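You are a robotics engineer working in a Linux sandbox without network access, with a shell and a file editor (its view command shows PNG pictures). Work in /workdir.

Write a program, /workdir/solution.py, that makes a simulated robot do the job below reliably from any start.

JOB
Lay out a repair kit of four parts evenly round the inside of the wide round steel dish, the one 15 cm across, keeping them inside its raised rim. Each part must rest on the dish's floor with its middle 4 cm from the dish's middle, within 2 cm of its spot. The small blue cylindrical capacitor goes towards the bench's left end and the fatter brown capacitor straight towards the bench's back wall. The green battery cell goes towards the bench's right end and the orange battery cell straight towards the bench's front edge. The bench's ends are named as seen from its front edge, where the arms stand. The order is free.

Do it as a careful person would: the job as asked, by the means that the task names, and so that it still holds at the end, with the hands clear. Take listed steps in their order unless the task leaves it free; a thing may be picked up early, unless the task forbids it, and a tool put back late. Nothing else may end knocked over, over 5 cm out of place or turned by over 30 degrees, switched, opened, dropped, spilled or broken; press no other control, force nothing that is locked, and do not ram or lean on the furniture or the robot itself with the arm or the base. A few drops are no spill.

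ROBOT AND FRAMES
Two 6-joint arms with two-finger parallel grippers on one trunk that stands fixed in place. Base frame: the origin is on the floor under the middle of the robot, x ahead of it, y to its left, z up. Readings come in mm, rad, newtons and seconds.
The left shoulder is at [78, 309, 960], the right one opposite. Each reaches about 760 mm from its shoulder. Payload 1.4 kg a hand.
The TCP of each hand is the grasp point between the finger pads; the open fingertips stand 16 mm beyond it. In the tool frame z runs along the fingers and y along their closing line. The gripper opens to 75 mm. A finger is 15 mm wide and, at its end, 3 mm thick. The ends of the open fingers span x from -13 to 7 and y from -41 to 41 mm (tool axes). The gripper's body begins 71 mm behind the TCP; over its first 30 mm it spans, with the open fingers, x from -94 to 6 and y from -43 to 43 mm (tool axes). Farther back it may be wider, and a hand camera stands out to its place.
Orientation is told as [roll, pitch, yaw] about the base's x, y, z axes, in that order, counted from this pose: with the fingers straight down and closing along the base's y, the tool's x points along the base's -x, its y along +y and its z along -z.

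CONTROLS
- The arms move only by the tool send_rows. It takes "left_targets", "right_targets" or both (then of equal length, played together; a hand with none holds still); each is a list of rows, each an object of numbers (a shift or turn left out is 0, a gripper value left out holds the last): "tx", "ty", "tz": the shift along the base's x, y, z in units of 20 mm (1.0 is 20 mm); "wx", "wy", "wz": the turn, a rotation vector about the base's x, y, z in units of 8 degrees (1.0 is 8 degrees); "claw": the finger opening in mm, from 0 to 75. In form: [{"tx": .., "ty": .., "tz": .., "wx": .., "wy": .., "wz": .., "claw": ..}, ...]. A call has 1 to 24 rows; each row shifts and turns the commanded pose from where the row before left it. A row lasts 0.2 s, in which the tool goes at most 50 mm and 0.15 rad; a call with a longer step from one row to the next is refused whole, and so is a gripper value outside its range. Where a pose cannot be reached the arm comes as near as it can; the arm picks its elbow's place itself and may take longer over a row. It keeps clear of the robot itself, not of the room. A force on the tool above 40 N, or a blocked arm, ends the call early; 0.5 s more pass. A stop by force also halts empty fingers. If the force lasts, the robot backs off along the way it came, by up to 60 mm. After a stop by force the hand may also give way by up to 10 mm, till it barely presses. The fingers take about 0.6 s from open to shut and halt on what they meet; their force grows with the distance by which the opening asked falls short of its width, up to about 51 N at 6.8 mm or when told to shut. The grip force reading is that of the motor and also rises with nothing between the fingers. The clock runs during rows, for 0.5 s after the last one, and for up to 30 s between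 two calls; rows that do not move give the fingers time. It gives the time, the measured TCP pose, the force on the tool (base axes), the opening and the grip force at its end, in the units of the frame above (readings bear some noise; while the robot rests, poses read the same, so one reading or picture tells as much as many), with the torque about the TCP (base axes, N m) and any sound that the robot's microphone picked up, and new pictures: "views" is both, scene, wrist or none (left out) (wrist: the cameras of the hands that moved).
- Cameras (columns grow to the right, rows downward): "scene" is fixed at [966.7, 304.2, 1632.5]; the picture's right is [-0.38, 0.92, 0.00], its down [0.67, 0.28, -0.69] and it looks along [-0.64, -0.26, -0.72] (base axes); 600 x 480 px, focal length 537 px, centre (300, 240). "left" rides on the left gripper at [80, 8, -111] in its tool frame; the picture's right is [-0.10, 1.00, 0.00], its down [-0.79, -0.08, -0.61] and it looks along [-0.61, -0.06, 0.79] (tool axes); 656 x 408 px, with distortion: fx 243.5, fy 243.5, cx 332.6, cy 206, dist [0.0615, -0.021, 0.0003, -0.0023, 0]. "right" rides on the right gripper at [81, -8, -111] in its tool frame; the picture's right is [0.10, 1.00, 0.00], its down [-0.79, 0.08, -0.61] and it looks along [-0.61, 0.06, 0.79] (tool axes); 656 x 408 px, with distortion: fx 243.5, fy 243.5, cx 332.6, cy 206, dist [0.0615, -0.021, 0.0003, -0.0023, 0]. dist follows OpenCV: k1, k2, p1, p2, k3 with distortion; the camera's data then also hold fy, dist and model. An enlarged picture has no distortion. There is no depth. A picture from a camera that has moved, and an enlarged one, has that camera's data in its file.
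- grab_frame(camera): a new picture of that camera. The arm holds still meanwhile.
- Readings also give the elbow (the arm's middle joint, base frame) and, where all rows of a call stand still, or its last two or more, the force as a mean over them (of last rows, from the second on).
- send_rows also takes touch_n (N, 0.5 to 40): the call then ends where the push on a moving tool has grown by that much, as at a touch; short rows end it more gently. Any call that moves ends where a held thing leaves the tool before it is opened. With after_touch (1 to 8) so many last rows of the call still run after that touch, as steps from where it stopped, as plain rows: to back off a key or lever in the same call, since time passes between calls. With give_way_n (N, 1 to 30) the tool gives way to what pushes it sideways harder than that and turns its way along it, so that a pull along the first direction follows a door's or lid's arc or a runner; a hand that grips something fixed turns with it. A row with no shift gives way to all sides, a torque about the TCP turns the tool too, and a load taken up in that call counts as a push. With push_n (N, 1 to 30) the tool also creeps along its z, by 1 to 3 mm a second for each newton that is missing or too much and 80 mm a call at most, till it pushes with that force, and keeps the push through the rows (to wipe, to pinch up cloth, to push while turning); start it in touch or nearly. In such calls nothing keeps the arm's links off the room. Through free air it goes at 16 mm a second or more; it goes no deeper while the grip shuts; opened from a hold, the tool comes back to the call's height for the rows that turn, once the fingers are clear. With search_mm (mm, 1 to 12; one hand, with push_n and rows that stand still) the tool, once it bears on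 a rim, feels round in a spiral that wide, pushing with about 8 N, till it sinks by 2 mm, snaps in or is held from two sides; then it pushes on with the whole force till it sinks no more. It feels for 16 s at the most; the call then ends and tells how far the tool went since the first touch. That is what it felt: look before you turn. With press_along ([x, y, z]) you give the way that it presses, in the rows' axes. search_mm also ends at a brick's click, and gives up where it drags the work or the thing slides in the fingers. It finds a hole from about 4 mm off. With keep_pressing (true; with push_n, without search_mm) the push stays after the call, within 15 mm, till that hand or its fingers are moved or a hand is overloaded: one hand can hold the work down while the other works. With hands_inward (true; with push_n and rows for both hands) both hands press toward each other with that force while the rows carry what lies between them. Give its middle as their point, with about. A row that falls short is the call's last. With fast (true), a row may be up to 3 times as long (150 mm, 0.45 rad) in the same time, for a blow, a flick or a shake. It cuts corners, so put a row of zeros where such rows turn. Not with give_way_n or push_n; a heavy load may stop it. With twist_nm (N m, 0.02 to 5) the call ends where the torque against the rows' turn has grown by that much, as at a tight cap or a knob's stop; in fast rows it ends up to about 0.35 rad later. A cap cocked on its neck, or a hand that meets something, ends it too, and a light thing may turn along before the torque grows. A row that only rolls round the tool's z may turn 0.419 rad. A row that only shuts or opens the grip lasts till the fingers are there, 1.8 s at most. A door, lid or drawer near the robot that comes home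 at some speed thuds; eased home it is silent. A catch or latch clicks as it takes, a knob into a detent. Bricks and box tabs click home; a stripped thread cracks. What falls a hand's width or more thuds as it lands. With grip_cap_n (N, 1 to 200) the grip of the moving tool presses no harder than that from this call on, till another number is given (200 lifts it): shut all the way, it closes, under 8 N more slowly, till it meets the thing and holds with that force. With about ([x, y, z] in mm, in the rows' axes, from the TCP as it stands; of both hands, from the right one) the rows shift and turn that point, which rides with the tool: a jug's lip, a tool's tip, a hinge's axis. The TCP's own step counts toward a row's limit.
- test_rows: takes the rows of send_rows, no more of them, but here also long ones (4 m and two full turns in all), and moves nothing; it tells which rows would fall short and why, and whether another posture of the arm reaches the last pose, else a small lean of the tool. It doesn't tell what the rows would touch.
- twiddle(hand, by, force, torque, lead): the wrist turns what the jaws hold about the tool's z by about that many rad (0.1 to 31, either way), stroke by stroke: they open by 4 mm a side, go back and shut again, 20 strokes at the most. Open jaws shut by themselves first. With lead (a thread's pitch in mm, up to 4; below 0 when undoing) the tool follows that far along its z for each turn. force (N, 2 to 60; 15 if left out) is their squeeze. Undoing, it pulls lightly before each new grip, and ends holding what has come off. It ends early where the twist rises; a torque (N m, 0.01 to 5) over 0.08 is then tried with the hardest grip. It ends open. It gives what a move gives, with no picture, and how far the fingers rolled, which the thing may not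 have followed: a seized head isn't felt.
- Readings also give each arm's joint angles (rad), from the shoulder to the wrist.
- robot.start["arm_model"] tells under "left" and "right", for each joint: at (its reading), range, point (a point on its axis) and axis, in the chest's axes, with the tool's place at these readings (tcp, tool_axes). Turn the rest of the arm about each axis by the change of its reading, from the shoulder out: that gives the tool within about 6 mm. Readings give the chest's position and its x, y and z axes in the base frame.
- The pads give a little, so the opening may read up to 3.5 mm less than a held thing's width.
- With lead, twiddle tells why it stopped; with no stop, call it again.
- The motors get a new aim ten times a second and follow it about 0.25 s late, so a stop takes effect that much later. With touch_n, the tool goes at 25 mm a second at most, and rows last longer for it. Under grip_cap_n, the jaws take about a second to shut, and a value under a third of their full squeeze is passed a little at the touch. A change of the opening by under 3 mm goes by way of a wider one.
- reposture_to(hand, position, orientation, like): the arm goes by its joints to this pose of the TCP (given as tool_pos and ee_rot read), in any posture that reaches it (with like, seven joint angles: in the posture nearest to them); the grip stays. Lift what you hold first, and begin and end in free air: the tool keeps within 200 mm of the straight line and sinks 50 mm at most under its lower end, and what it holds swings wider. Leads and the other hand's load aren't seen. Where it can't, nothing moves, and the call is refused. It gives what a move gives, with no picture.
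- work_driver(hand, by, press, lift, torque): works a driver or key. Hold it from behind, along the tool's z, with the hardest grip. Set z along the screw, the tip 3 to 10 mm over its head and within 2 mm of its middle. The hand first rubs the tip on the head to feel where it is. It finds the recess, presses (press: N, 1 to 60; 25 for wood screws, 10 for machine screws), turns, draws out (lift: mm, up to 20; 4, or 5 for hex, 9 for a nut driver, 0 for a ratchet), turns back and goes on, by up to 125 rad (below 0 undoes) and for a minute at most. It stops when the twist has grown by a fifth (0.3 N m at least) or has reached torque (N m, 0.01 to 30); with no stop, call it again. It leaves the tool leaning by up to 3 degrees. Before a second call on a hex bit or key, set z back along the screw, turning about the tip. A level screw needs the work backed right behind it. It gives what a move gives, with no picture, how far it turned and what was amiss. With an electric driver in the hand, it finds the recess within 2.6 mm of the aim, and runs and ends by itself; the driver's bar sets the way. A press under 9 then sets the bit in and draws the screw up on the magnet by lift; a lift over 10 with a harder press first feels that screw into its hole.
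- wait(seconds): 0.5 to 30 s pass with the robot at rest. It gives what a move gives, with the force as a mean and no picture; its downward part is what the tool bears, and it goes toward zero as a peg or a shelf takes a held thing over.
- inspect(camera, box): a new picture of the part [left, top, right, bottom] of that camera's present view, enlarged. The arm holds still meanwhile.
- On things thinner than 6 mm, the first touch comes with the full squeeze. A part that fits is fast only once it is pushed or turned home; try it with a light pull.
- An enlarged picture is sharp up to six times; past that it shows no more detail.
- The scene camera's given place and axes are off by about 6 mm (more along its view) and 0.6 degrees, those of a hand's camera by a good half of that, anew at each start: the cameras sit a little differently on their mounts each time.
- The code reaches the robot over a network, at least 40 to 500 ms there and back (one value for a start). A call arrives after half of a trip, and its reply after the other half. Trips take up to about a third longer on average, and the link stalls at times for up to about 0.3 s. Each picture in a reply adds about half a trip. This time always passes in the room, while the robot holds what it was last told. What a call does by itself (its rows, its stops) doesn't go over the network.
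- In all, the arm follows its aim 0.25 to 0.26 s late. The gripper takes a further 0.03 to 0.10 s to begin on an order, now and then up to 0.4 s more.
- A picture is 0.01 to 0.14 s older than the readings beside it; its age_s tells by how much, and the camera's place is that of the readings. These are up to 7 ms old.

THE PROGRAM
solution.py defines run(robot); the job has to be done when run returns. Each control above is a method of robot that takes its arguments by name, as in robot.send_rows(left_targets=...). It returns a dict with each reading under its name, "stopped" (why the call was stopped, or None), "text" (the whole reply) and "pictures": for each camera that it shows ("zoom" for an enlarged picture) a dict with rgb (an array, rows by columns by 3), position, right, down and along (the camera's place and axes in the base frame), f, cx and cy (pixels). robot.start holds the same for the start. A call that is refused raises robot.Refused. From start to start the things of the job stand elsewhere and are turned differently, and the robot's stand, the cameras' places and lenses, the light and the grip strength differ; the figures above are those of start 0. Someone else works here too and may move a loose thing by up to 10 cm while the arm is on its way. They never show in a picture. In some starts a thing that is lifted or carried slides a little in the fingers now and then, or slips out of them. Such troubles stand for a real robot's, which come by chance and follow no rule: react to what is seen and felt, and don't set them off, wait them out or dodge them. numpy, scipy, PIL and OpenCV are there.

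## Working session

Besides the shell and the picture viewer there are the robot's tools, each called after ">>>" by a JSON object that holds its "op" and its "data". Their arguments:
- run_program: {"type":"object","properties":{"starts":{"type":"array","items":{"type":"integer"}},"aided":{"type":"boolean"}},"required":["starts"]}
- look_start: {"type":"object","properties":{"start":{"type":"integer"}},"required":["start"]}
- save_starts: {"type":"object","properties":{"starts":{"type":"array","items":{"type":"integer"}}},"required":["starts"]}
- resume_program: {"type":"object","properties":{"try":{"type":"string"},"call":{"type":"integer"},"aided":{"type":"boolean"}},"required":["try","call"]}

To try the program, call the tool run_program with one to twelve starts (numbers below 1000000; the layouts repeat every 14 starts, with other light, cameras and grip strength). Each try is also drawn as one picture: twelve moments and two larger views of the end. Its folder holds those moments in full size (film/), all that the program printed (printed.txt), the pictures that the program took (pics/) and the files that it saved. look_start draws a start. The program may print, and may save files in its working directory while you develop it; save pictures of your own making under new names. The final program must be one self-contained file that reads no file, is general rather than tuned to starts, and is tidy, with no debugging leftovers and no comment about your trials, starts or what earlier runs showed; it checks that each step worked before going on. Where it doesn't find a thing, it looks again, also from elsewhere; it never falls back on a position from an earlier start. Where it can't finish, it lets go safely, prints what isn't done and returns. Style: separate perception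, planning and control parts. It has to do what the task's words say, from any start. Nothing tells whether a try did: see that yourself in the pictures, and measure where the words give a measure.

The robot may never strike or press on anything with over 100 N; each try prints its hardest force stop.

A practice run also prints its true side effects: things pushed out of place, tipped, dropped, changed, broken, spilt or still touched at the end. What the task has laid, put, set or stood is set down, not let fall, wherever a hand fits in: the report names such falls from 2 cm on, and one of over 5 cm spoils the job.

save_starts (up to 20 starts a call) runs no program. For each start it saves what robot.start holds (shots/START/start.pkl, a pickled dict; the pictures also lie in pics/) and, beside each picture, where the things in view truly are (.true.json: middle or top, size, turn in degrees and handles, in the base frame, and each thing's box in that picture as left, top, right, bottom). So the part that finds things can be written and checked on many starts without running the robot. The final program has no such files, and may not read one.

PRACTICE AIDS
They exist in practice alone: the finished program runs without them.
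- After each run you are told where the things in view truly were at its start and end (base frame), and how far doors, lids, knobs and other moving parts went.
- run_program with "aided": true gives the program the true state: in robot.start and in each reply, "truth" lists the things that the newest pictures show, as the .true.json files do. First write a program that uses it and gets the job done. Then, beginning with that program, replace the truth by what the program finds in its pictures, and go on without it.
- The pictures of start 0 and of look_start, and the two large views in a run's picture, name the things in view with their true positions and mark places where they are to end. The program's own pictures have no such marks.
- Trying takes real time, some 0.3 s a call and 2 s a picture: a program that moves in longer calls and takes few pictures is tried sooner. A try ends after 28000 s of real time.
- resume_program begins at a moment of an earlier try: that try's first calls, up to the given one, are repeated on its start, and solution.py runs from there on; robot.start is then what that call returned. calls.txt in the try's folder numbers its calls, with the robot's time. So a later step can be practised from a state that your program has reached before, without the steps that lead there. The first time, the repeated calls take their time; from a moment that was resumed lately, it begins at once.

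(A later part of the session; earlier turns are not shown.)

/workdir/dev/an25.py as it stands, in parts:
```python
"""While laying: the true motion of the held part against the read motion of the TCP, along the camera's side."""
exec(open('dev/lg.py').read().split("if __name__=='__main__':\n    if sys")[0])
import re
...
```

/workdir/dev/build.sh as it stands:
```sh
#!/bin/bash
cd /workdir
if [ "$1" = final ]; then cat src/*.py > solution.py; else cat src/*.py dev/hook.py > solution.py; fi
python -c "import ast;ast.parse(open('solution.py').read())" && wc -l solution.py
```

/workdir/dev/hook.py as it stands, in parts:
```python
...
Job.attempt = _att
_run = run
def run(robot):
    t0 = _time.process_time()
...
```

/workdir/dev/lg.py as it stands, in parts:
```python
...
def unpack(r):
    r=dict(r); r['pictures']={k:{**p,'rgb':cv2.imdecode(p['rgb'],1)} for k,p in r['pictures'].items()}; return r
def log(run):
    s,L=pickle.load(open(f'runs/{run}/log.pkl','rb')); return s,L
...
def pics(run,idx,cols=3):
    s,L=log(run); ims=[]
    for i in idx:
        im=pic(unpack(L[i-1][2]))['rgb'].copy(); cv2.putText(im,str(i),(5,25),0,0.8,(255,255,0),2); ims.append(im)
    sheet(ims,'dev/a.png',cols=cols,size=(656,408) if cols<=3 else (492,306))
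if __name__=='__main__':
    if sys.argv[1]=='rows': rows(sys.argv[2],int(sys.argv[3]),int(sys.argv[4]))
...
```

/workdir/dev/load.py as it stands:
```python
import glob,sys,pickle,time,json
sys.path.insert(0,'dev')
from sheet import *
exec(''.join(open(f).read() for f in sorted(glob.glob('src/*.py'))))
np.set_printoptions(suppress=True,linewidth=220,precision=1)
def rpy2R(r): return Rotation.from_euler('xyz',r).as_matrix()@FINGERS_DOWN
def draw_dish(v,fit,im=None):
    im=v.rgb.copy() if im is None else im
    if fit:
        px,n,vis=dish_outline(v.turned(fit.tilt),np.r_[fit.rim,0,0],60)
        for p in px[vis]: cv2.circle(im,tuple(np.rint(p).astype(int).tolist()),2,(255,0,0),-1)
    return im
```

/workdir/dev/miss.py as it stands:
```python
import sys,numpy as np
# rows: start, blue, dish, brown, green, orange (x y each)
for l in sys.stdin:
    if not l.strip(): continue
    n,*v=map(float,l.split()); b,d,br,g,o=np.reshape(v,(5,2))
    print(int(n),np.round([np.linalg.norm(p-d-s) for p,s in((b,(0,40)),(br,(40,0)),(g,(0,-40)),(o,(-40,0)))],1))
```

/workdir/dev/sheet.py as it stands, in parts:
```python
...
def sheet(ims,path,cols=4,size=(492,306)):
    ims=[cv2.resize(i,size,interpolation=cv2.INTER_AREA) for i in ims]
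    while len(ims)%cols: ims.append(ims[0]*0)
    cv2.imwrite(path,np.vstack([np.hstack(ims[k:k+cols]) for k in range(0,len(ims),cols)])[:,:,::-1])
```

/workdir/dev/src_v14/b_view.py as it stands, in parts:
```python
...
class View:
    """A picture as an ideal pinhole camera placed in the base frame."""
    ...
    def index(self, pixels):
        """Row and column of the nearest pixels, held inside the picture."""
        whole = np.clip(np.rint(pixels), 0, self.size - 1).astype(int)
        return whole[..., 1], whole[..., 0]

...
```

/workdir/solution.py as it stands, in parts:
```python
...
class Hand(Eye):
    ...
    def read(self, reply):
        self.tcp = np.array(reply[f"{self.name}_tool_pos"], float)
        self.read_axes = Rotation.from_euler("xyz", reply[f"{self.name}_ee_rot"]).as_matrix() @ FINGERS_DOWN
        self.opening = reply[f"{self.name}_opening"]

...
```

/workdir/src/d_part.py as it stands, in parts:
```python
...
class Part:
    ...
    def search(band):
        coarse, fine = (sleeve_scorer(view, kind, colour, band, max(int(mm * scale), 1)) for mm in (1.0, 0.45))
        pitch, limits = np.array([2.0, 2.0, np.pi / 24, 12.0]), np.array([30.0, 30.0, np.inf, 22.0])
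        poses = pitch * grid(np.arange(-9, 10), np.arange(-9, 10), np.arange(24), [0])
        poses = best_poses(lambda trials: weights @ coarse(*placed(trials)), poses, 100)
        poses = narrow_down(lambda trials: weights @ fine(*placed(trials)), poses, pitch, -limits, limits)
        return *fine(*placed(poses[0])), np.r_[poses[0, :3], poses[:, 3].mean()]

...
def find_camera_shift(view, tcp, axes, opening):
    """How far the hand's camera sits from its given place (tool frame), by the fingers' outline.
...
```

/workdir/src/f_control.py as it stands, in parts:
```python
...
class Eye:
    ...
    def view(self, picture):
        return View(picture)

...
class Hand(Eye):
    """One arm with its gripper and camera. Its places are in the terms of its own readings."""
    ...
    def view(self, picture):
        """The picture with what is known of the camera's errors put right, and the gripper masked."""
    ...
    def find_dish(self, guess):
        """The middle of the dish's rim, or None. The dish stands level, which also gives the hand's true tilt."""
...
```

View /workdir/runs/020_start132284/film.png

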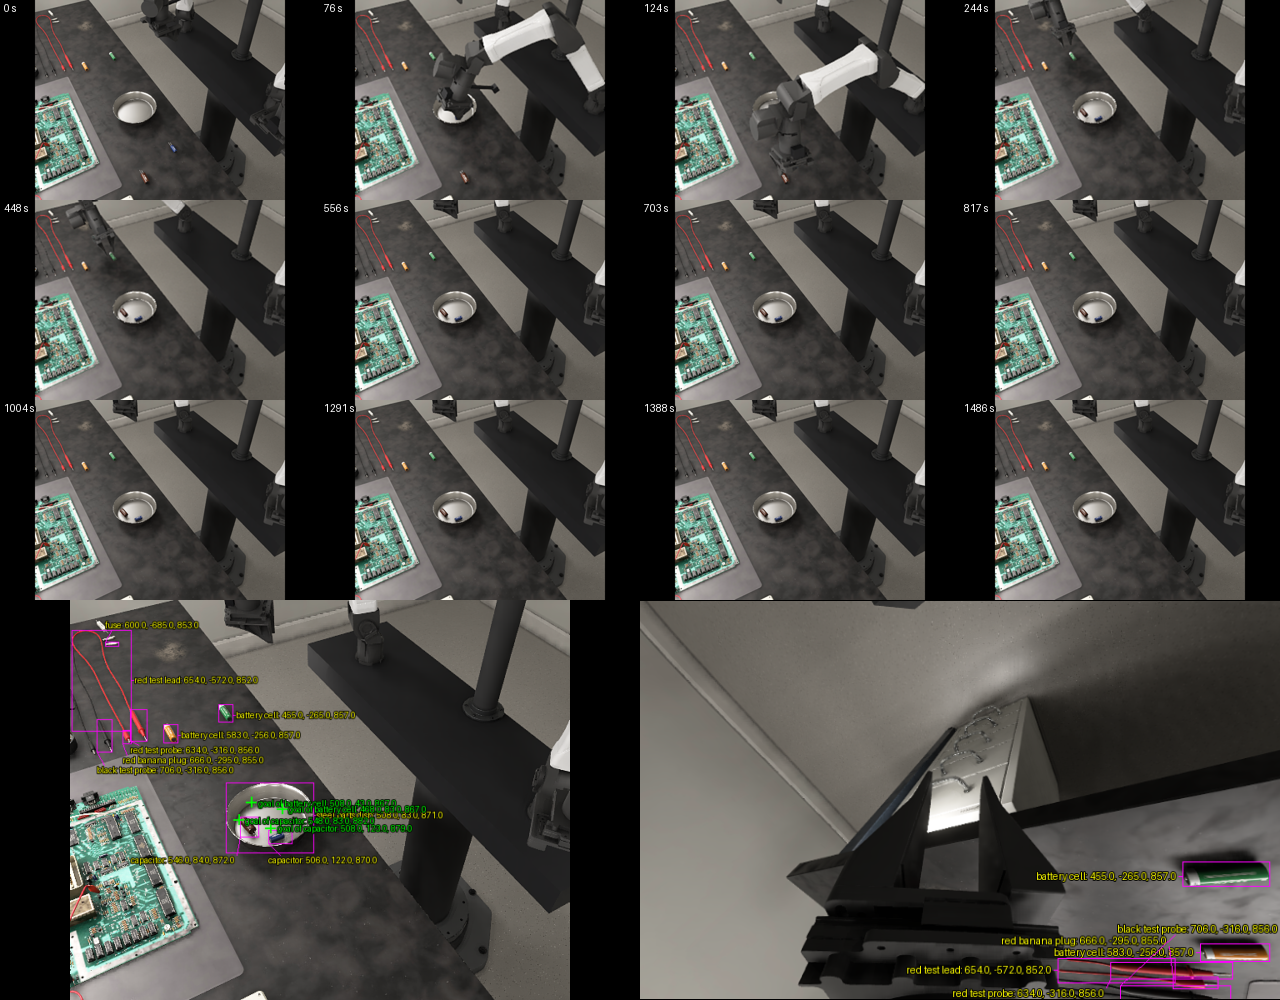

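```bash
cd /workdir && python dev/miss.py <<'E'
698976 506 122 507 83 548 84 496 45 468 91
187403 523 69 525 28 571 27 528 -6 488 28
457800 470 -72 469 -108 513 -115 473 -149 425 -109
24333 495 -44 499 -81 540 -79 494 -122 456 -84
397981 424 126 423 85 460 85 420 43 379 82
749243 422 -23 424 -63 466 -68 424 -102 384 -65
513135 432 -101 428 -138 469 -143 428 -177 386 -137
334399 555 107 555 69 593 66 555 35 521 76
714906 564 70 564 29 609 28 563 -7 525 37
293157 484 11 486 -29 528 -35 486 -66 444 -27
254925 523 66 525 28 567 27 526 -9 491 30
E
dev/build.sh; sed -i 's/^def run(robot):\n    t0/XX/' solution.py; python - <<'E'
s=open('/workdir/solution.py').read()
s=s.replace("_run = run\n","Job.ROUNDS = 7\n_run = run\n"); open('/workdir/solution.py','w').write(s)
E
tail -12 solution.py; head -30 runs/020_start132284/calls.txt
```

```text
698976 [ 1.4  1.4 11.2  8.1]
187403 [2.2 6.1 6.7 3. ]
457800 [4.1 8.1 4.1 4.1]
24333 [5.  2.2 5.1 4.2]
397981 [1.4 3.  3.6 5. ]
749243 [2.  5.4 1.  2. ]
513135 [5.  5.1 1.  2.2]
334399 [2.  3.6 6.  9.2]
714906 [1.  5.1 4.1 8.1]
293157 [2.  6.3 3.  2.8]
254925 [2.8 2.2 3.2 6.3]
1550 solution.py
    if r is None and j.troubles: _note('TROUBLE', j.troubles[-1])
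    return r
Job.attempt = _att
Job.ROUNDS = 7
_run = run
def run(robot):
    t0 = _time.process_time()
    try: _run(_Rec(robot))
    except Exception: _note(_tb.format_exc()); print(_tb.format_exc()[-400:])
    print('calls', len(_LOG), 'time', _T[0], 'cpu %.0f' % (_time.process_time() - t0))
    open('notes.txt', 'w').write('\n'.join(_OUT) + '\n')
    _pickle.dump((_pack(robot.start), _LOG), open('log.pkl', 'wb'))
1 2.9 s send_rows
2 6.7 s send_rows
3 6.9 s grab_frame
4 11.6 s inspect
5 12.8 s inspect
6 13.9 s inspect
7 15.0 s inspect
8 17.1 s inspect
9 24.7 s send_rows
10 24.9 s inspect
11 25.6 s grab_frame
12 27.4 s wait
13 27.6 s grab_frame
14 34.7 s send_rows
15 35.8 s send_rows
16 36.0 s grab_frame
17 37.7 s wait
18 37.9 s grab_frame
19 38.2 s inspect
20 39.2 s inspect
21 42.3 s send_rows
22 42.5 s inspect
23 44.4 s send_rows
24 45.4 s send_rows
25 46.5 s send_rows
26 47.6 s send_rows
27 48.7 s send_rows
28 49.7 s send_rows
29 50.8 s send_rows
30 51.9 s send_rows
```

>>> {"op": "run_program", "data": {"starts": [132284], "aided": true}}

```text
start 132284: the program ran to its end; ended at 594 s after 391 calls; force stops 0; side effects: none; picture: runs/021_start132284/film.png
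truly, at the start (base frame, mm): capacitor middle [466.0, 269.0, 856.0], turned -90.0 degrees; steel parts dish middle [508.0, 83.0, 871.0], turned -90.0 degrees; capacitor middle [591.0, 317.0, 858.0], turned -90.0 degrees; battery cell middle [455.0, -265.0, 857.0], turned -90.0 degrees; battery cell middle [583.0, -256.0, 857.0], turned -90.0 degrees; windowed chip middle [653.0, 528.0, 859.0], turned -92.0 degrees; spare memory chip middle [652.0, 585.0, 858.0], turned -95.0 degrees
truly, at the end (base frame, mm): capacitor middle [505.0, 123.0, 870.0], turned -180.0 degrees; steel parts dish middle [508.0, 83.0, 871.0], turned -90.0 degrees; capacitor middle [545.0, 86.0, 872.0], turned 100.0 degrees; battery cell middle [505.0, 43.0, 871.0], turned 169.0 degrees; battery cell middle [477.0, 85.0, 871.0], turned -79.0 degrees; red test probe middle [634.0, -316.0, 856.0], turned -90.0 degrees
truly, parts that move: colour trimmer turns from 0 (shut) to 240 (open) degrees: 40 at the start, 40 to 40 on the way, 40 at the end; test key slides from 0 (shut) to 2 (open) mm: -0 at the start, -0 to -0 on the way, -0 at the end; tester socket lever turns from 0 (shut) to 85 (open) degrees: 0 at the start, 0 to 0 on the way, 0 at the end
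All four parts lie on their spots.
calls 391 time 592.2 cpu 145
```

```bash
cd /workdir && ls runs/020_start132284/pics | grep png | sed -n 1,110p | tr '\n' ' '; echo; sed -n 105,175p runs/020_start132284/calls.txt | tr '\n' ';'; echo; sed -n '/right.*find_camera\|find_camera_shift/,$p' runs/021_start132284/notes.txt | awk '/find_camera_shift/{c++} c>=2' | head -32 | cut -c1-170; cat runs/020_start132284/pics/$(ls runs/020_start132284/pics | grep json | sed -n 60p)
```

```text
000_left.png 000_right.png 000_scene.png 004_scene.png 005_zoom.png 006_zoom.png 008_zoom.png 009_zoom.png 010_zoom.png 013_zoom.png 014_left.png 016_left.png 020_left.png 022_left.png 023_zoom.png 024_zoom.png 027_zoom.png 041_zoom.png 050_left.png 053_left.png 075_left.png 077_left.png 078_left.png 081_left.png 082_zoom.png 085_scene.png 086_zoom.png 087_zoom.png 088_zoom.png 089_zoom.png 092_left.png 094_left.png 095_zoom.png 096_zoom.png 099_zoom.png 111_zoom.png 121_left.png 123_left.png 144_left.png 146_left.png 147_left.png 149_left.png 150_zoom.png 151_zoom.png 153_zoom.png 155_scene.png 156_zoom.png 157_zoom.png 158_zoom.png 161_zoom.png 162_right.png 164_right.png 167_right.png 169_right.png 170_zoom.png 171_zoom.png 173_right.png 175_right.png 176_zoom.png 179_zoom.png 181_zoom.png 183_zoom.png 208_scene.png 209_zoom.png 210_zoom.png 211_zoom.png 212_zoom.png 215_left.png 217_left.png 218_left.png 220_left.png 221_zoom.png 222_zoom.png 223_zoom.png 225_scene.png 228_right.png 230_right.png 231_zoom.png 232_zoom.png 234_right.png 237_right.png 238_zoom.png 240_zoom.png 242_zoom.png 244_zoom.png 269_scene.png 270_zoom.png 271_zoom.png 272_zoom.png 275_right.png 277_right.png 278_zoom.png 279_zoom.png 282_right.png 284_right.png 285_zoom.png 287_zoom.png 289_zoom.png 291_zoom.png 303_zoom.png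 306_zoom.png 320_zoom.png 324_zoom.png 334_zoom.png 342_scene.png 343_zoom.png 344_zoom.png 345_zoom.png 348_right.png 350_right.png 
105 160.9 s send_rows;106 161.9 s send_rows;107 163.1 s send_rows;108 164.2 s send_rows;109 165.3 s send_rows;110 166.3 s send_rows;111 167.4 s send_rows;112 168.5 s send_rows;113 169.6 s send_rows;114 170.9 s send_rows;115 172.4 s send_rows;116 173.7 s send_rows;117 175.2 s send_rows;118 177.0 s send_rows;119 180.2 s send_rows;120 180.4 s grab_frame;121 182.2 s wait;122 182.3 s grab_frame;123 183.6 s grab_frame;124 185.4 s wait;125 185.6 s grab_frame;126 185.9 s inspect;127 186.9 s inspect;128 187.9 s inspect;129 193.2 s send_rows;130 193.4 s grab_frame;131 194.4 s inspect;132 195.6 s inspect;133 197.4 s inspect;134 205.1 s send_rows;135 205.3 s inspect;136 206.5 s grab_frame;137 208.2 s wait;138 208.4 s grab_frame;139 217.3 s send_rows;140 217.5 s grab_frame;141 219.3 s wait;142 219.4 s grab_frame;143 219.8 s inspect;144 221.4 s inspect;145 224.6 s send_rows;146 224.8 s grab_frame;147 226.5 s wait;148 226.7 s grab_frame;149 227.0 s inspect;150 231.1 s send_rows;151 231.3 s inspect;152 234.2 s send_rows;153 234.4 s inspect;154 237.2 s send_rows;155 237.4 s inspect;156 240.0 s send_rows;157 241.1 s send_rows;158 242.2 s send_rows;159 243.2 s send_rows;160 244.3 s send_rows;161 245.4 s send_rows;162 246.5 s send_rows;163 247.5 s send_rows;164 248.6 s send_rows;165 249.7 s send_rows;166 250.8 s send_rows;167 251.8 s send_rows;168 252.9 s send_rows;169 254.0 s send_rows;170 255.1 s send_rows;171 256.2 s send_rows;172 257.2 s send_rows;173 258.7 s send_rows;174 260.0 s send_rows;175 262.5 s send_rows;
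138 t218 find_camera_shift [-0.2  5.   0. ] 0.98 
141 t222 find_dish <dish [531.  118.2 901.3] tilt[ 1.6 -6.7 -0. ] s0.72> 
142 t229 travel  | right [ 420.5 -286.7  937.3] [-89.  -1.  36.] o31.0
148 t233 recognise_part  
149 t233 recognise_part <gre [ 464.1 -269.5  866.4] ax[-0.07, -1.0, -0.0] m1.80 1> 
150 t240 travel  | right [ 472.9 -296.9  947.9] [-94.   4.  36.] o31.0
154 t242 recognise_part <gre [ 467.9 -275.9  866.4] ax[-0.06, -1.0, -0.0] m1.73 1> 
154 t242 approach <side 1 lean 37 True <pose [ 467.3 -282.1  871.6] [-93.   0.  37.] o31 c0.0>> 
155 t247 lower  | right [ 454.1 -284.2  900.4] [-94.  -3.  37.] o31.0
156 t247 recognise_part <gre [ 460.1 -270.7  861.7] ax[-0.05, -1.0, -0.0] m1.70 1> 
168 t262 touch_down -2.95 8.20 | right [ 460.2 -282.3  868.6] [-94.  -4.  37.] o30.8
169 t262 recognise_part <gre [ 456.3 -269.4  857.7] ax[-0.06, -1.0, -0.0] m1.64 1> 
170 t267 grip  | right [ 461.9 -282.   866.9] [-94.  -3.  37.] o13.4
172 t270 lift_off  | right [ 462.5 -281.6  884.3] [-94.  -4.  38.] o13.4
174 t273 rise  | right [ 455.1 -282.4  934. ] [-94.  -1.  37.] o13.4
176 t280 travel  | right [515.8  62.7 949.5] [160. -24.  37.] o13.4
179 t282 find_dish <dish [511.1  98.2 911.3] tilt[-9.4  8.7 -0. ] s0.79> 
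180 t285 travel  | right [502.   59.4 930.4] [169.  -4.  36.] o13.4
183 t287 find_dish <dish [507.6 100.9 913. ] tilt[ 1.3  2.8 -0. ] s0.81> 
184 t290 lower  | right [495.5  61.8 926.5] [171.  -4.  37.] o13.4
196 t303 touch_down 1.08 8.50 | right [498.   67.7 903.6] [171.  -6.  39.] o13.4
199 t308 release  | right [496.   65.3 904.9] [171.  -5.  38.] o24.8
200 t309 lift_off  | right [497.8  65.4 924. ] [171.  -5.  38.] o24.8
201 t311 rise  | right [497.4  62.7 956.1] [171.  -5.  38.] o24.8
202 t314 travel  | right [ 450.1   49.  1011.5] [-138.    0.   21.] o59.6
207 t318 find_dish <dish [511.   98.2 912.2] tilt[ 0.8 -2.3 -0. ] s0.89> 
211 t322 recognise_part <blu [518.8 138.2 890.5] ax[-1.0, 0.01, -0.0] m1.72 1> 
212 t322 recognise_part <bro [550.   90.9 892. ] ax[-0.13, 0.99, 0.0] m1.37 0> 
213 t322 recognise_part <gre [523.8  61.5 891.9] ax[-0.99, 0.15, -0.0] m1.80 1> 
213 t322 inspect_dish  blu 2 bro 2 gre 10 ora 369
213 t322 rise  | left [ 224.5  436.6 1021.1] [-140.   -0.   10.] o60.7
213 t322 rise  | right [ 449.5   48.5 1010.7] [-138.    1.   23.] o59.6
{"position": [466.6, -407.8, 1004.4], "right": [-0.9991, -0.0206, 0.0364], "down": [0.0201, 0.5272, 0.8494], "along": [-0.0367, 0.8495, -0.5264], "f": 840.7, "cx": 382.8, "cy": 378.0, "age_s": 0.089}
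```

```bash
cd /workdir && cat > dev/an41.py <<'E'
exec(open('dev/lg.py').read().split("if __name__")[0])
from PIL import Image
s,L=log('021_start132284'); s=unpack(s)
class R: start=s
def picture(name):
    p=json.load(open(f'runs/020_start132284/pics/{name}.json')); p['rgb']=np.array(Image.open(f'runs/020_start132284/pics/{name}.png').convert('RGB')); return p
h=Hand(R,'right')
def put(p):
    ax=np.array([p['right'],p['down'],p['along']]); 
    h.read_axes=Rotation.from_matrix(np.linalg.solve(h.mount[1:],ax).T).as_matrix(); h.tcp=np.array(p['position'])-h.read_axes@h.mount[0]; h.opening=60.
put(picture('164_right')); print(h.tcp)
sh,su=find_camera_shift(h.view(picture('161_zoom')),h.tcp,h.axes,60.); print(sh,su); h.camera_shift=sh
sc=find_dish(View(picture('156_zoom')),np.array([508,83,888.]),(12,12,20),0.); print('scene',sc)
v=h.view(picture('164_right')); ims=[]
for guess,spread,ts in ((sc.rim,(25,25,32),8.1),(sc.rim,(25,25,32),12.1),(np.array([511,98,911.]),(8,8,8),12.1)):
    t=time.time(); f=find_dish(v,guess,spread,np.radians(ts)); print(f.rim,np.degrees(f.tilt),f.support,time.time()-t); ims.append(draw_dish(v,f))
# the rerun's picture
r=unpack(L[140][2]); h.read(L[139][2]); h.camera_shift=np.array([-.2,5,0]); v=h.view(r['pictures']['right'])
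for guess,spread,ts in ((sc.rim,(25,25,32),8.1),(sc.rim,(25,25,32),12.1),(np.array([511,98,911.]),(8,8,8),12.1)):
    f=find_dish(v,guess,spread,np.radians(ts)); print(f.rim,np.degrees(f.tilt),f.support); ims.append(draw_dish(v,f))
sheet([i[0:260,130:530] for i in ims],'dev/a.png',cols=3,size=(656,426))
E
python dev/an41.py
```

```text
[448.5  41.7 965.1]
[-1.8  5.  -0.2] 0.9833333333333333
scene DishFit(rim=array([490.2,  82.1, 867.1]), tilt=array([-0.,  0., -0.]), support=np.float64(0.9081967213114754))
[530.1 117.8 906.1] [ 2.  -7.2 -0. ] 0.7136150234741784 1.1627967357635498
[530.7 118.3 905.8] [ 2.4 -7.2 -0. ] 0.6542056074766355 1.5377743244171143
[513.8 102.2 908.7] [-5.9  2.8 -0. ] 0.8617021276595744 0.7623229026794434
[531.1 118.3 901.2] [ 1.5 -6.8 -0. ] 0.7277486910994765
[531.5 118.7 900.7] [ 1.5 -6.8 -0. ] 0.6820512820512821
[512.9 101.2 906.6] [-6.2  2.6 -0. ] 0.8793103448275862
```

View /workdir/dev/a.png

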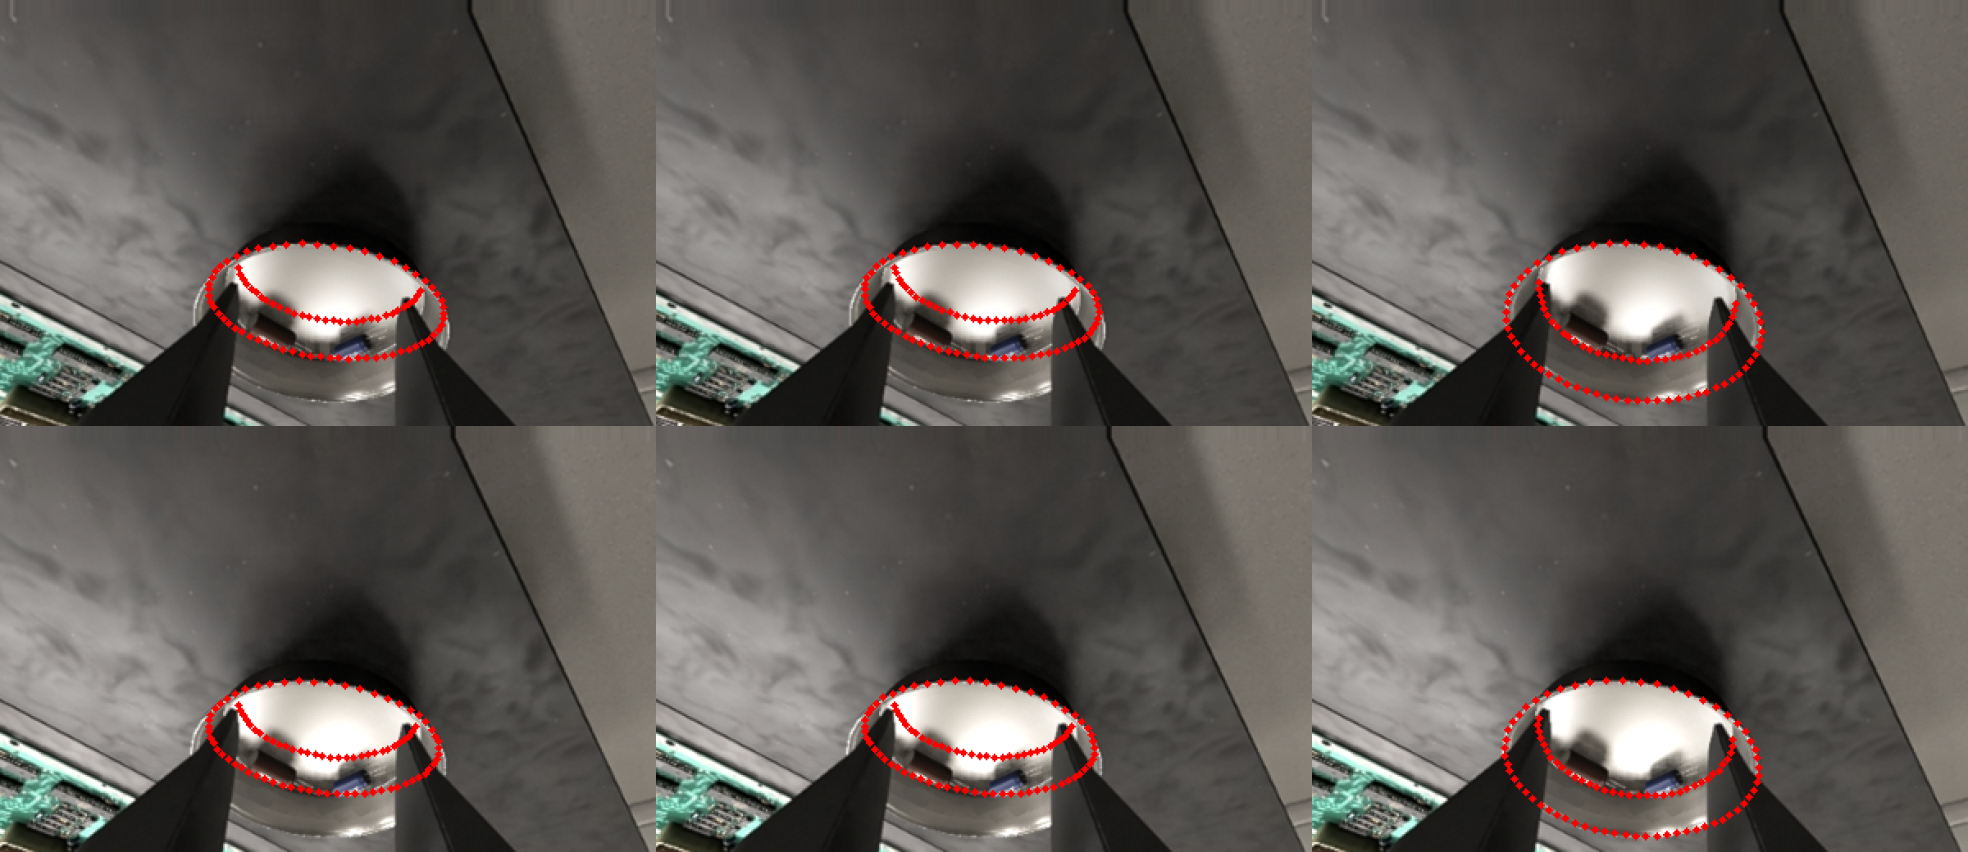

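```bash
cd /workdir && head -12 runs/021_start132284/notes.txt | cut -c1-150; cat > dev/an42.py <<'E'
import glob,re,numpy as np
np.set_printoptions(suppress=True,linewidth=200,precision=1)
def dish(l):
    m=re.search(r'<dish \[(.*?)\] tilt\[(.*?)\] s([\d.]+)',l); return m and (np.array(m[1].split(),float),np.array(m[2].split(),float),float(m[3]))
S=[];sup=[]
for f in sorted(glob.glob('runs/01[2-8]_*/notes.txt')+glob.glob('runs/021_*/notes.txt')):
    N=open(f).read().splitlines(); D=[dish(l) for l in N if ' find_dish <' in l]
    out=[]; seen=set()
    for i,l in enumerate(N):
        if 'find_camera_shift' in l and 'travel' in N[i-1] and dish(N[i+1]):
            h=N[i-1].split('|')[1].split()[0]
            if h in seen: continue
            seen.add(h)
            sc=[dish(x) for x in N[:i] if ' find_dish <' in x and re.search(r'tilt\[ ?-?0\. +-?0\. +-?0\.\]',x)][-1]
            d=dish(N[i+1]); out.append('%s %s t%s s%.2f'%(h[0],d[0]-sc[0],d[1][:2],d[2]))
    sup+=[(d[2],f.split('/')[1]) for d in D if np.abs(d[1]).sum()>0]
    print(f.split('/')[1].ljust(17),'wide %.0f zoom %.0f'%(D[0][0][2]-892,D[1][0][2]-892),' | '.join(out))
print(len(sup),np.percentile([s for s,_ in sup],[0,1,5,10,25,50,90])*100, sorted(sup)[:25])
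E
python dev/an42.py; ls data | wc -l; nproc
```

```text
0 t0 rise  | left [ 246.1  483.3 1020.2] [-180.   -1.   -0.] o74.7
0 t0 rise  | right [ 266.3  -71.9 1022.4] [-180.   -2.    1.] o75.0
1 t3 travel  | left [ 225.2  438.1 1015.8] [-141.    0.   10.] o74.7
2 t7 travel  | right [ 223.1 -434.6 1014.1] [140.   0.  10.] o75.0
3 t7 find_dish <dish [492.2  87.3 873. ] tilt[-0.  0. -0.] s0.97> 
4 t7 find_dish <dish [490.1  82.  867. ] tilt[-0.  0. -0.] s0.93> 
5 t7 recognise_part <blu [448.7 277.6 831.3] ax[-0.05, -1.0, -0.0] m1.63 1> 
6 t7 recognise_part <bro [574.9 325.4 832.8] ax[-0.01, -1.0, -0.0] m1.73 1> 
7 t7 recognise_part <gre [ 436.  -257.7  832.1] ax[0.01, -1.0, -0.0] m1.80 1> 
8 t7 recognise_part <ora [ 563.4 -251.3  832.1] ax[0.0, -1.0, -0.0] m1.80 1> 
8 t7 survey  blu 155 bro 241 gre 309 ora 356
9 t24 travel  | left [462.9  96.8 959.3] [153.   0.  21.] o60.0
012_start11       wide 4 zoom -6 l [-6.4  3.6  9.3] t[-0.8  0.4] s0.91 | r [-7.9 10.3  9.1] t[-0.9  0.1] s0.91
012_start3        wide 9 zoom 4 l [ -2.7 -10.1  -5.3] t[ 0.4 -3.4] s0.85 | r [-7.4 -0.2  4.3] t[-2.  2.] s0.89
012_start4        wide 14 zoom 9 l [-2.5 -4.  -7.3] t[-2.  -0.5] s0.81 | r [-4.5  1.6 -0.7] t[-1.8  0.2] s0.84
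012_start5        wide 10 zoom 4 l [10.4  8.8 -5.8] t[-3.1 -3.1] s0.85 | r [ 4.  10.5  1. ] t[-1.3  1.4] s0.83
012_start6        wide 3 zoom -0 l [  5.4 -12.5   5.2] t[2.7 0.7] s0.90 | r [10.  -8.1 -1. ] t[ 1.6 -1.8] s0.75
59
2Traceback (most recent call last):
  File "/workdir/dev/an42.py", line 14, in <module>
    sc=[dish(x) for x in N[:i] if ' find_dish <' in x and re.search(r'tilt\[ ?-?0\. +-?0\. +-?0\.\]',x)][-1]
       ~~~~~~~~~~~~~~~~~~~~~~~~~~~~~~~~~~~~~~~~~~~~~~~~~~~~~~~~~~~~~~~~~~~~~~~~~~~~~~~~~~~~~~~~~~~~~~~~~^^^^
IndexError: list index out of range
```

```bash
cd /workdir && sed -i "s/r'tilt\\\\\[ ?-?0\\\\. +-?0\\\\. +-?0\\\\.\\\\\]'/r'tilt\\\\[ ?-?0\\\\. +-?0\\\\. +-?0\\\\. ?\\\\]'/" dev/an42.py && python - <<'E'
s=open('/workdir/dev/an42.py').read()
import re
a=s.index("            sc=["); b=s.index("\n",a)
s=s[:a]+"            sc=[dish(x) for x in N[:i] if ' find_dish <' in x and not np.abs(dish(x)[1]).sum()]\n            if not sc: continue\n            sc=sc[-1]"+s[b:]
open('/workdir/dev/an42.py','w').write(s)
E
python dev/an42.py
```

```text
012_start11       wide 4 zoom -6 l [-6.4  3.6  9.3] t[-0.8  0.4] s0.91 | r [-7.9 10.3  9.1] t[-0.9  0.1] s0.91
012_start3        wide 9 zoom 4 l [ -2.7 -10.1  -5.3] t[ 0.4 -3.4] s0.85 | r [-7.4 -0.2  4.3] t[-2.  2.] s0.89
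012_start4        wide 14 zoom 9 l [-2.5 -4.  -7.3] t[-2.  -0.5] s0.81 | r [-4.5  1.6 -0.7] t[-1.8  0.2] s0.84
012_start5        wide 10 zoom 4 l [10.4  8.8 -5.8] t[-3.1 -3.1] s0.85 | r [ 4.  10.5  1. ] t[-1.3  1.4] s0.83
012_start6        wide 3 zoom -0 l [  5.4 -12.5   5.2] t[2.7 0.7] s0.90 | r [10.  -8.1 -1. ] t[ 1.6 -1.8] s0.75
012_start8        wide 34 zoom 4 r [-7.5 -6.  -2. ] t[ 0.3 -1.9] s0.86
013_start1        wide -7 zoom -13 l [ 3.5 10.4 17.7] t[ 1.7 -1.2] s0.90 | r [ 3.5  9.1 11.2] t[ 1.8 -1.1] s0.89
013_start10       wide -9 zoom -11 l [  4.4 -13.   15.2] t[ 1.7 -0.3] s0.82 | r [ 2.3  2.  15.9] t[-1.1  2.8] s0.76
013_start11       wide 4 zoom -6 l [-6.4  3.8  9.6] t[-0.9  0.5] s0.92 | r [-6.9 11.   7.7] t[-0.8 -0.1] s0.84
013_start13       wide 12 zoom 8 l [-5.4  7.1 -5.9] t[-0.2 -0.7] s0.88 | r [-6.9  8.3 -3.5] t[-1.2  0.7] s0.88
013_start2        wide 2 zoom -3 l [ 3.7  6.5 -3. ] t[ 2.5 -7.6] s0.83 | r [-2.9  6.7  8.6] t[-3.6  0.3] s0.84
013_start6        wide 3 zoom -0 l [  4.9 -12.5   5.8] t[2.7 0.8] s0.89 | r [10.1 -6.9 -1.1] t[ 2.2 -1.6] s0.86
014_start100      wide -6 zoom -12 l [-6.3 22.6  7.7] t[ 1.8 -6.4] s0.77 | r [-8.4 23.6 16.5] t[-3.9 -0.4] s0.81
014_start101      wide 8 zoom 2 l [-3.8  1.6 -3.3] t[-0.2 -3. ] s0.86 | r [-8.9 12.6  6.2] t[-2.2  2.4] s0.89
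014_start102      wide -10 zoom -12 l [ 1.   6.2 10.1] t[ 0.2 -1.8] s0.83 | r [-2.6 10.5 17. ] t[-2.5  0.4] s0.82
014_start103      wide -1 zoom -6 l [6.3 3.2 4.5] t[-3.7 -2.9] s0.86 | r [ 0.6  4.7 11.4] t[-0.8  2.1] s0.82
014_start104      wide 5 zoom -0 l [ -7.  -13.    6.4] t[2.7 0.3] s0.80 | r [-2.8 -7.6 -1.1] t[ 2.1 -0.9] s0.83
014_start105      wide -6 zoom -9 r [5.4 5.2 9.5] t[-1.8 -0.5] s0.88 | l [ 3.8 -4.8 17.5] t[3.4 0.1] s0.89
014_start106      wide -9 zoom -12 l [-3.1 -9.1 16.5] t[-1.4  2.2] s0.89 | r [-3.3 -3.1 12.9] t[ 0.2 -2.2] s0.83
014_start107      wide 9 zoom 3 l [ -2.  -20.5   1.4] t[1.6 2.2] s0.85 | r [-3.9 -8.3  0.2] t[1.3 0.1] s0.89
014_start108      wide -4 zoom -9 l [-5.6 -6.1 14.5] t[1.6 0.7] s0.91 | r [-6.9  8.  14.8] t[-1.9  1.1] s0.87
014_start109      wide 5 zoom 4 l [ 2.1 -8.6  0.5] t[-0.7  0.3] s0.88 | r [ 0.8 -1.9 -1.1] t[-0.8  0.1] s0.90
014_start110      wide -4 zoom -9 l [ 3.7 -0.4 11.7] t[ 3. -0.] s0.83 | r [ 7.4 21.8 28.7] t[-4.5  2.1] s0.78
014_start111      wide 14 zoom 9 l [ 4.6 -5.3 -7.4] t[-0.1 -1.5] s0.88 | r [ 3.2 -3.8 -5.2] t[-0.9  0. ] s0.90
015_start112      wide 25 zoom 15 l [ -2.6   1.7 -12.7] t[-0.  -0.8] s0.89 | r [ -2.4   2.1 -11. ] t[-2.5 -0.7] s0.85
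015_start113      wide 6 zoom -3 l [10.8  7.2  6.8] t[ 1.8 -1.5] s0.93 | r [9.6 6.4 3.3] t[ 1.5 -0.7] s0.83
015_start116      wide -4 zoom -6 l [-2.1  2.   6.5] t[-1.4 -1. ] s0.82 | r [-5.8  8.  10.5] t[-1.8  0.1] s0.86
015_start119      wide -0 zoom -4 l [-2.7 -1.9 13. ] t[3.6 0.4] s0.88 | r [-0.9  8.4  6.4] t[-2. -1.] s0.81
015_start121      wide -2 zoom -9 l [  4.9 -12.9  12.6] t[2.2 1.8] s0.82 | r [ 1.4 -0.1 12.1] t[1.3 1.2] s0.85
015_start122      wide 2 zoom -2 l [ -8.3 -16.3   6.5] t[1.8 1.7] s0.86 | r [-7.6 -1.   5.5] t[-1.8  0.8] s0.88
015_start133      wide -12 zoom -15 l [-11.4 -20.6  24.1] t[3.1 0.2] s0.89 | r [-11.4 -10.2  17.9] t[-1.9 -1.3] s0.79
015_start135      wide 9 zoom 2 l [ 0.  -9.4  0.1] t[2.1 2.2] s0.86 | r [1.9 0.8 0.2] t[ 0.8 -0.4] s0.86
015_start147      wide -2 zoom -5 r [-1.1 14.   5.1] t[-2.3 -1.3] s0.86 | l [-5.1  3.5 12.7] t[3.4 0. ] s0.89
015_start149      wide -3 zoom -10 l [ 3.8 -8.5 13. ] t[2.  1.5] s0.86 | r [ 2.1  4.4 10.6] t[1.  0.4] s0.89
017_start124      wide -5 zoom -9 l [-0.4 -4.1 13.1] t[1.2 1.2] s0.86 | r [ 2.7 18.6 24.2] t[-5.2  2.7] s0.82
017_start138      wide 7 zoom 1 l [-7.2 -6.7  5.1] t[1.6 0.1] s0.84 | r [-5.2 14.1 14.1] t[-5.6  2.5] s0.83
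017_start420012   wide 1 zoom -4 l [-1.1 -3.8 10.8] t[2.  0.6] s0.87 | r [ 3.  15.5 14.7] t[-6.2  3.1] s0.80
017_start50017    wide 2 zoom -3 l [  3.  -15.8   6.2] t[1.  2.3] s0.84 | r [ 5.4 -4.1  6.4] t[1.3 0. ] s0.90
018_start152      wide 7 zoom 0 l [5.1 3.6 4.6] t[2.3 0.7] s0.83 | r [ 9.8 25.9 20.1] t[-4.7  2. ] s0.84
018_start158      wide 3 zoom -3 l [ 16.3 -10.2   3.4] t[-1.6 -0.8] s0.90 | r [12.9 -3.7 10.9] t[-1.6  0.4] s0.93
018_start161      wide -4 zoom -13 l [-11.5 -15.7  20.8] t[3.5 0.4] s0.87 | r [-11.1  -4.1  13.8] t[-1.7 -1.2] s0.79
018_start163      wide 6 zoom 0 l [ -5.8 -11.3   4.1] t[0.8 2.6] s0.87 | r [-7.1  1.1  1. ] t[1.2 1.1] s0.82
018_start166      wide 7 zoom 1 l [1.6 1.7 4.7] t[2.  0.4] s0.83 | r [ 3.6 19.2 13. ] t[-5.4  2.7] s0.78
018_start175      wide 0 zoom -5 l [ -6.6 -11.6  12.6] t[ 3.4 -0.3] s0.84 | r [-4.9 -0.6  5.7] t[-2.2 -1.1] s0.86
018_start180      wide 8 zoom 4 l [12.8 -5.2  0.9] t[1.9 0.8] s0.86 | r [16.8 18.6 19.6] t[-5.4  1.9] s0.89
018_start194      wide 15 zoom 9 l [-3.2  3.5 -3.8] t[2.7 0.9] s0.82 | r [ 1.1 24.8  9.9] t[-4.8  1.8] s0.82
021_start132284   wide -19 zoom -25 l [18.7 -4.6 27.7] t[ 3.  -0.2] s0.84 | r [40.7 36.2 34.2] t[ 1.6 -6.7] s0.72
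610 [45. 72. 77. 79. 82. 86. 92.] [(0.45, '012_start8'), (0.57, '012_start8'), (0.6, '014_start102'), (0.69, '014_start106'), (0.71, '013_start6'), (0.71, '014_start108'), (0.72, '012_start11'), (0.72, '021_start132284'), (0.72, '021_start132284'), (0.73, '021_start132284'), (0.74, '014_start105'), (0.74, '015_start113'), (0.74, '015_start122'), (0.75, '012_start11'), (0.75, '012_start6'), (0.75, '012_start8'), (0.75, '015_start112'), (0.75, '015_start113'), (0.75, '018_start163'), (0.76, '013_start10'), (0.76, '018_start163'), (0.76, '018_start166'), (0.76, '018_start166'), (0.76, '018_start194'), (0.77, '012_start4')]
```

```bash
cd /workdir && ls data | tr '\n' ' '; grep -n -B3 -A3 -E "s0\.7[0-4]>" runs/021_start132284/notes.txt | cut -c1-140 | tail -24; cat > dev/mkdish.py <<'E'
exec(open('dev/lg.py').read().split("if __name__")[0])
import re
def dish(l):
    m=re.search(r'<dish \[(.*?)\] tilt\[(.*?)\] s([\d.]+)',l); return m and (np.array(m[1].split(),float),np.array(m[2].split(),float),float(m[3]))
out=[]
for f in sorted(glob.glob('runs/01[3-8]_*/notes.txt')+glob.glob('runs/021_*/notes.txt')):
    run=f.split('/')[1]; s,L=log(run); N=open(f).read().splitlines()
    class R: start=unpack(s)
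    H={k:Hand(R,k) for k in('left','right')}; done=set()
    for l in N:
        i=int(l.split()[0])
        if 'find_camera_shift' in l:
            m=re.search(r'\[(.*?)\] ([\d.]+)',l)
            if float(m[2])>.7: H[L[i-1][1]['camera']].camera_shift=H[L[i-1][1]['camera']].camera_shift+np.array(m[1].split(),float)
        d=dish(l) if ' find_dish <' in l else None
        if d and L[i-1][1].get('camera') in H and i not in done:
            done.add(i); h=H[L[i-1][1]['camera']]; h.read(L[i-2][2])
            if h.opening<50: continue
            out.append(dict(run=run,call=i,side=h.name,pic=L[i-1][2]['pictures'][h.name],reply={k:v for k,v in L[i-2][2].items() if k!='pictures'},shift=h.camera_shift.copy(),rim=d[0],support=d[2]))
    print(run,len(out),flush=True)
pickle.dump(out,open('data/dishviews.pk','wb'))
E
python dev/mkdish.py | tail -1
```

```text
007_start0.pkl 007_start1.pkl 007_start2.pkl 008_start1.pkl 008_start7.pkl 008_start9.pkl 009_start5.pkl 009_start7.pkl 009_start8.pkl 009_start9.pkl 010_start11.pkl 010_start12.pkl 010_start13.pkl 010_start3.pkl 010_start8.pkl 010_start9.pkl 011_start20.pkl 011_start21.pkl 011_start22.pkl 011_start24.pkl 011_start26.pkl 011_start28.pkl 011_start29.pkl 011_start30.pkl 014_start100.pkl 014_start105.pkl 014_start107.pkl 014_start108.pkl an30_0.p an30_1.p an42.p an43_0.p an43_1.p an46_0.p an46_1.p ev_010_start11.p ev_010_start12.p ev_010_start13.p ev_010_start3.p ev_010_start8.p ev_010_start9.p ev_011_start20.p ev_011_start21.p ev_011_start22.p ev_011_start24.p ev_011_start26.p ev_011_start28.p ev_011_start29.p ev_011_start30.p picks.p picks_0.p picks_1.p place_008_start1.p place_008_start7.p place_008_start9.p place_009_start5.p place_009_start7.p place_009_start8.p place_009_start9.p 25-37 t62 lift_off  | left [470.4 275.7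 883. ] [-92.  -1.  26.] o11.0
26-39 t65 rise  | left [471.2 275.8 933. ] [-92.  -1.  26.] o11.0
27-40 t69 travel  | left [509.3 120.9 935.8] [-179.   -0.   26.] o11.0
28:43 t71 find_dish <dish [508.4  78.2 895.3] tilt[-0.2  1.4 -0. ] s0.72> 
29-44 t74 lower  | left [509.6 117.3 906.9] [180.   0.  26.] o11.0
30-54 t85 touch_down 0.95 8.50 | left [509.1 118.7 885.7] [180.   0.  26.] o11.0
31-57 t89 release  | left [509.4 118.3 886.8] [180.   0.  26.] o22.0
--
79-136 t204 survey  blu 2 bro 2 gre 308 ora 356
80-137 t218 travel  | right [445.1  39.8 961.3] [-139.   -0.   21.] o60.0
81-138 t218 find_camera_shift [-0.2  5.   0. ] 0.98 
82:141 t222 find_dish <dish [531.  118.2 901.3] tilt[ 1.6 -6.7 -0. ] s0.72> 
83-142 t229 travel  | right [ 420.5 -286.7  937.3] [-89.  -1.  36.] o31.0
84-148 t233 recognise_part  
85-149 t233 recognise_part <gre [ 464.1 -269.5  866.4] ax[-0.07, -1.0, -0.0] m1.80 1> 
--
124-229 t360 travel  | left [ 224.9  435.5 1013.2] [-141.   -0.   10.] o60.7
125-230 t360 survey  blu 2 bro 2 gre 13 ora 356
126-231 t366 travel  | left [502.5  45.9 958. ] [174.   3.  26.] o31.6
127:234 t368 find_dish <dish [507.8  76.  897.7] tilt[ 0.5 -0.3 -0. ] s0.73> 
128-238 t372 recognise_part <gre [523.8  40.  877.5] ax[-0.99, 0.11, 0.0] m1.78 1> 
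129-238 t372 approach <side 1 lean 26 True <pose [515.1  41.  887.8] [174.   0.  26.] o31 c0.0>> 
130-239 t377 lower  | left [514.2  41.5 912.6] [174.   0.  26.] o31.6
021_start132284 308
```

```bash
cd /workdir && cat > dev/an44.py <<'E'
exec(open('dev/lg.py').read().split("if __name__")[0])
cv2.setNumThreads(1)
D=pickle.load(open('data/dishviews.pk','rb')); part=int(sys.argv[1]); starts={}
res=[]
for n,d in list(enumerate(D))[part::2]:
    if not (n%4<2 or int(d['run'].split('start')[1])%14==12): continue
    if d['run'] not in starts: starts={d['run']:unpack(log(d['run'])[0])}
    class R: start=starts[d['run']]
    h=Hand(R,d['side']); h.read(d['reply']); h.camera_shift=d['shift']
    v=h.view({**d['pic'],'rgb':cv2.imdecode(d['pic']['rgb'],1)})
    rim=d['rim'] if (d['run'],d['call'])!=('021_start132284',141) else np.array([512.9,101.2,906.6])
    err=np.random.default_rng(n).uniform(-1,1,3)*[30,30,45]; row=[n,d['run'],d['call'],d['support'],err]
    for sp,ts in (((25,25,32),8.1),((45,45,56),8.1)):
        t=time.time(); f=find_dish(v,rim+err,sp,np.radians(ts))
        row+=[(np.linalg.norm(f.rim-rim) if f else 999,f.support if f else 0,time.time()-t)]
    res.append(row)
pickle.dump(res,open(f'data/an44_{part}.p','wb'))
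E
export OMP_NUM_THREADS=1 OPENBLAS_NUM_THREADS=1; (timeout 570 python dev/an44.py 0 & timeout 570 python dev/an44.py 1; wait); python - <<'E'
import pickle,numpy as np
np.set_printoptions(suppress=True,precision=0)
R=sum((pickle.load(open(f'/workdir/data/an44_{i}.p','rb')) for i in (0,1)),[])
for k,name in ((5,'old'),(6,'wide')):
    a=np.array([r[k] for r in R]); good=a[:,0]<7
    print(name,len(a),'good',good.sum(),'false accepted',((~good)&(a[:,1]>.66)).sum(),'max false support %.2f'%a[~good,1].max(initial=0),'good rejected',(good&(a[:,1]<=.66)).sum(),'time %.1f'%a[:,2].mean())
for r in R:
    if r[6][0]>=7 or r[6][1]<.72: print(r[:4],r[4],np.round(r[5],2).tolist(),np.round(r[6],2).tolist())
E
```

```text
old 188 good 175 false accepted 7 max false support 0.83 good rejected 1 time 1.3
wide 188 good 185 false accepted 2 max false support 0.80 good rejected 0 time 2.9
[92, '014_start105', 285, 0.81] [  6. -25. -13.] [1.66, 0.81, 1.34] [7.15, 0.65, 2.78]
[148, '015_start113', 254, 0.74] [ 8.  3. 21.] [9.08, 0.81, 1.1] [9.03, 0.8, 2.53]
[291, '018_start194', 13, 0.82] [-18.  -1.  22.] [8.58, 0.67, 1.15] [8.87, 0.7, 2.68]
```

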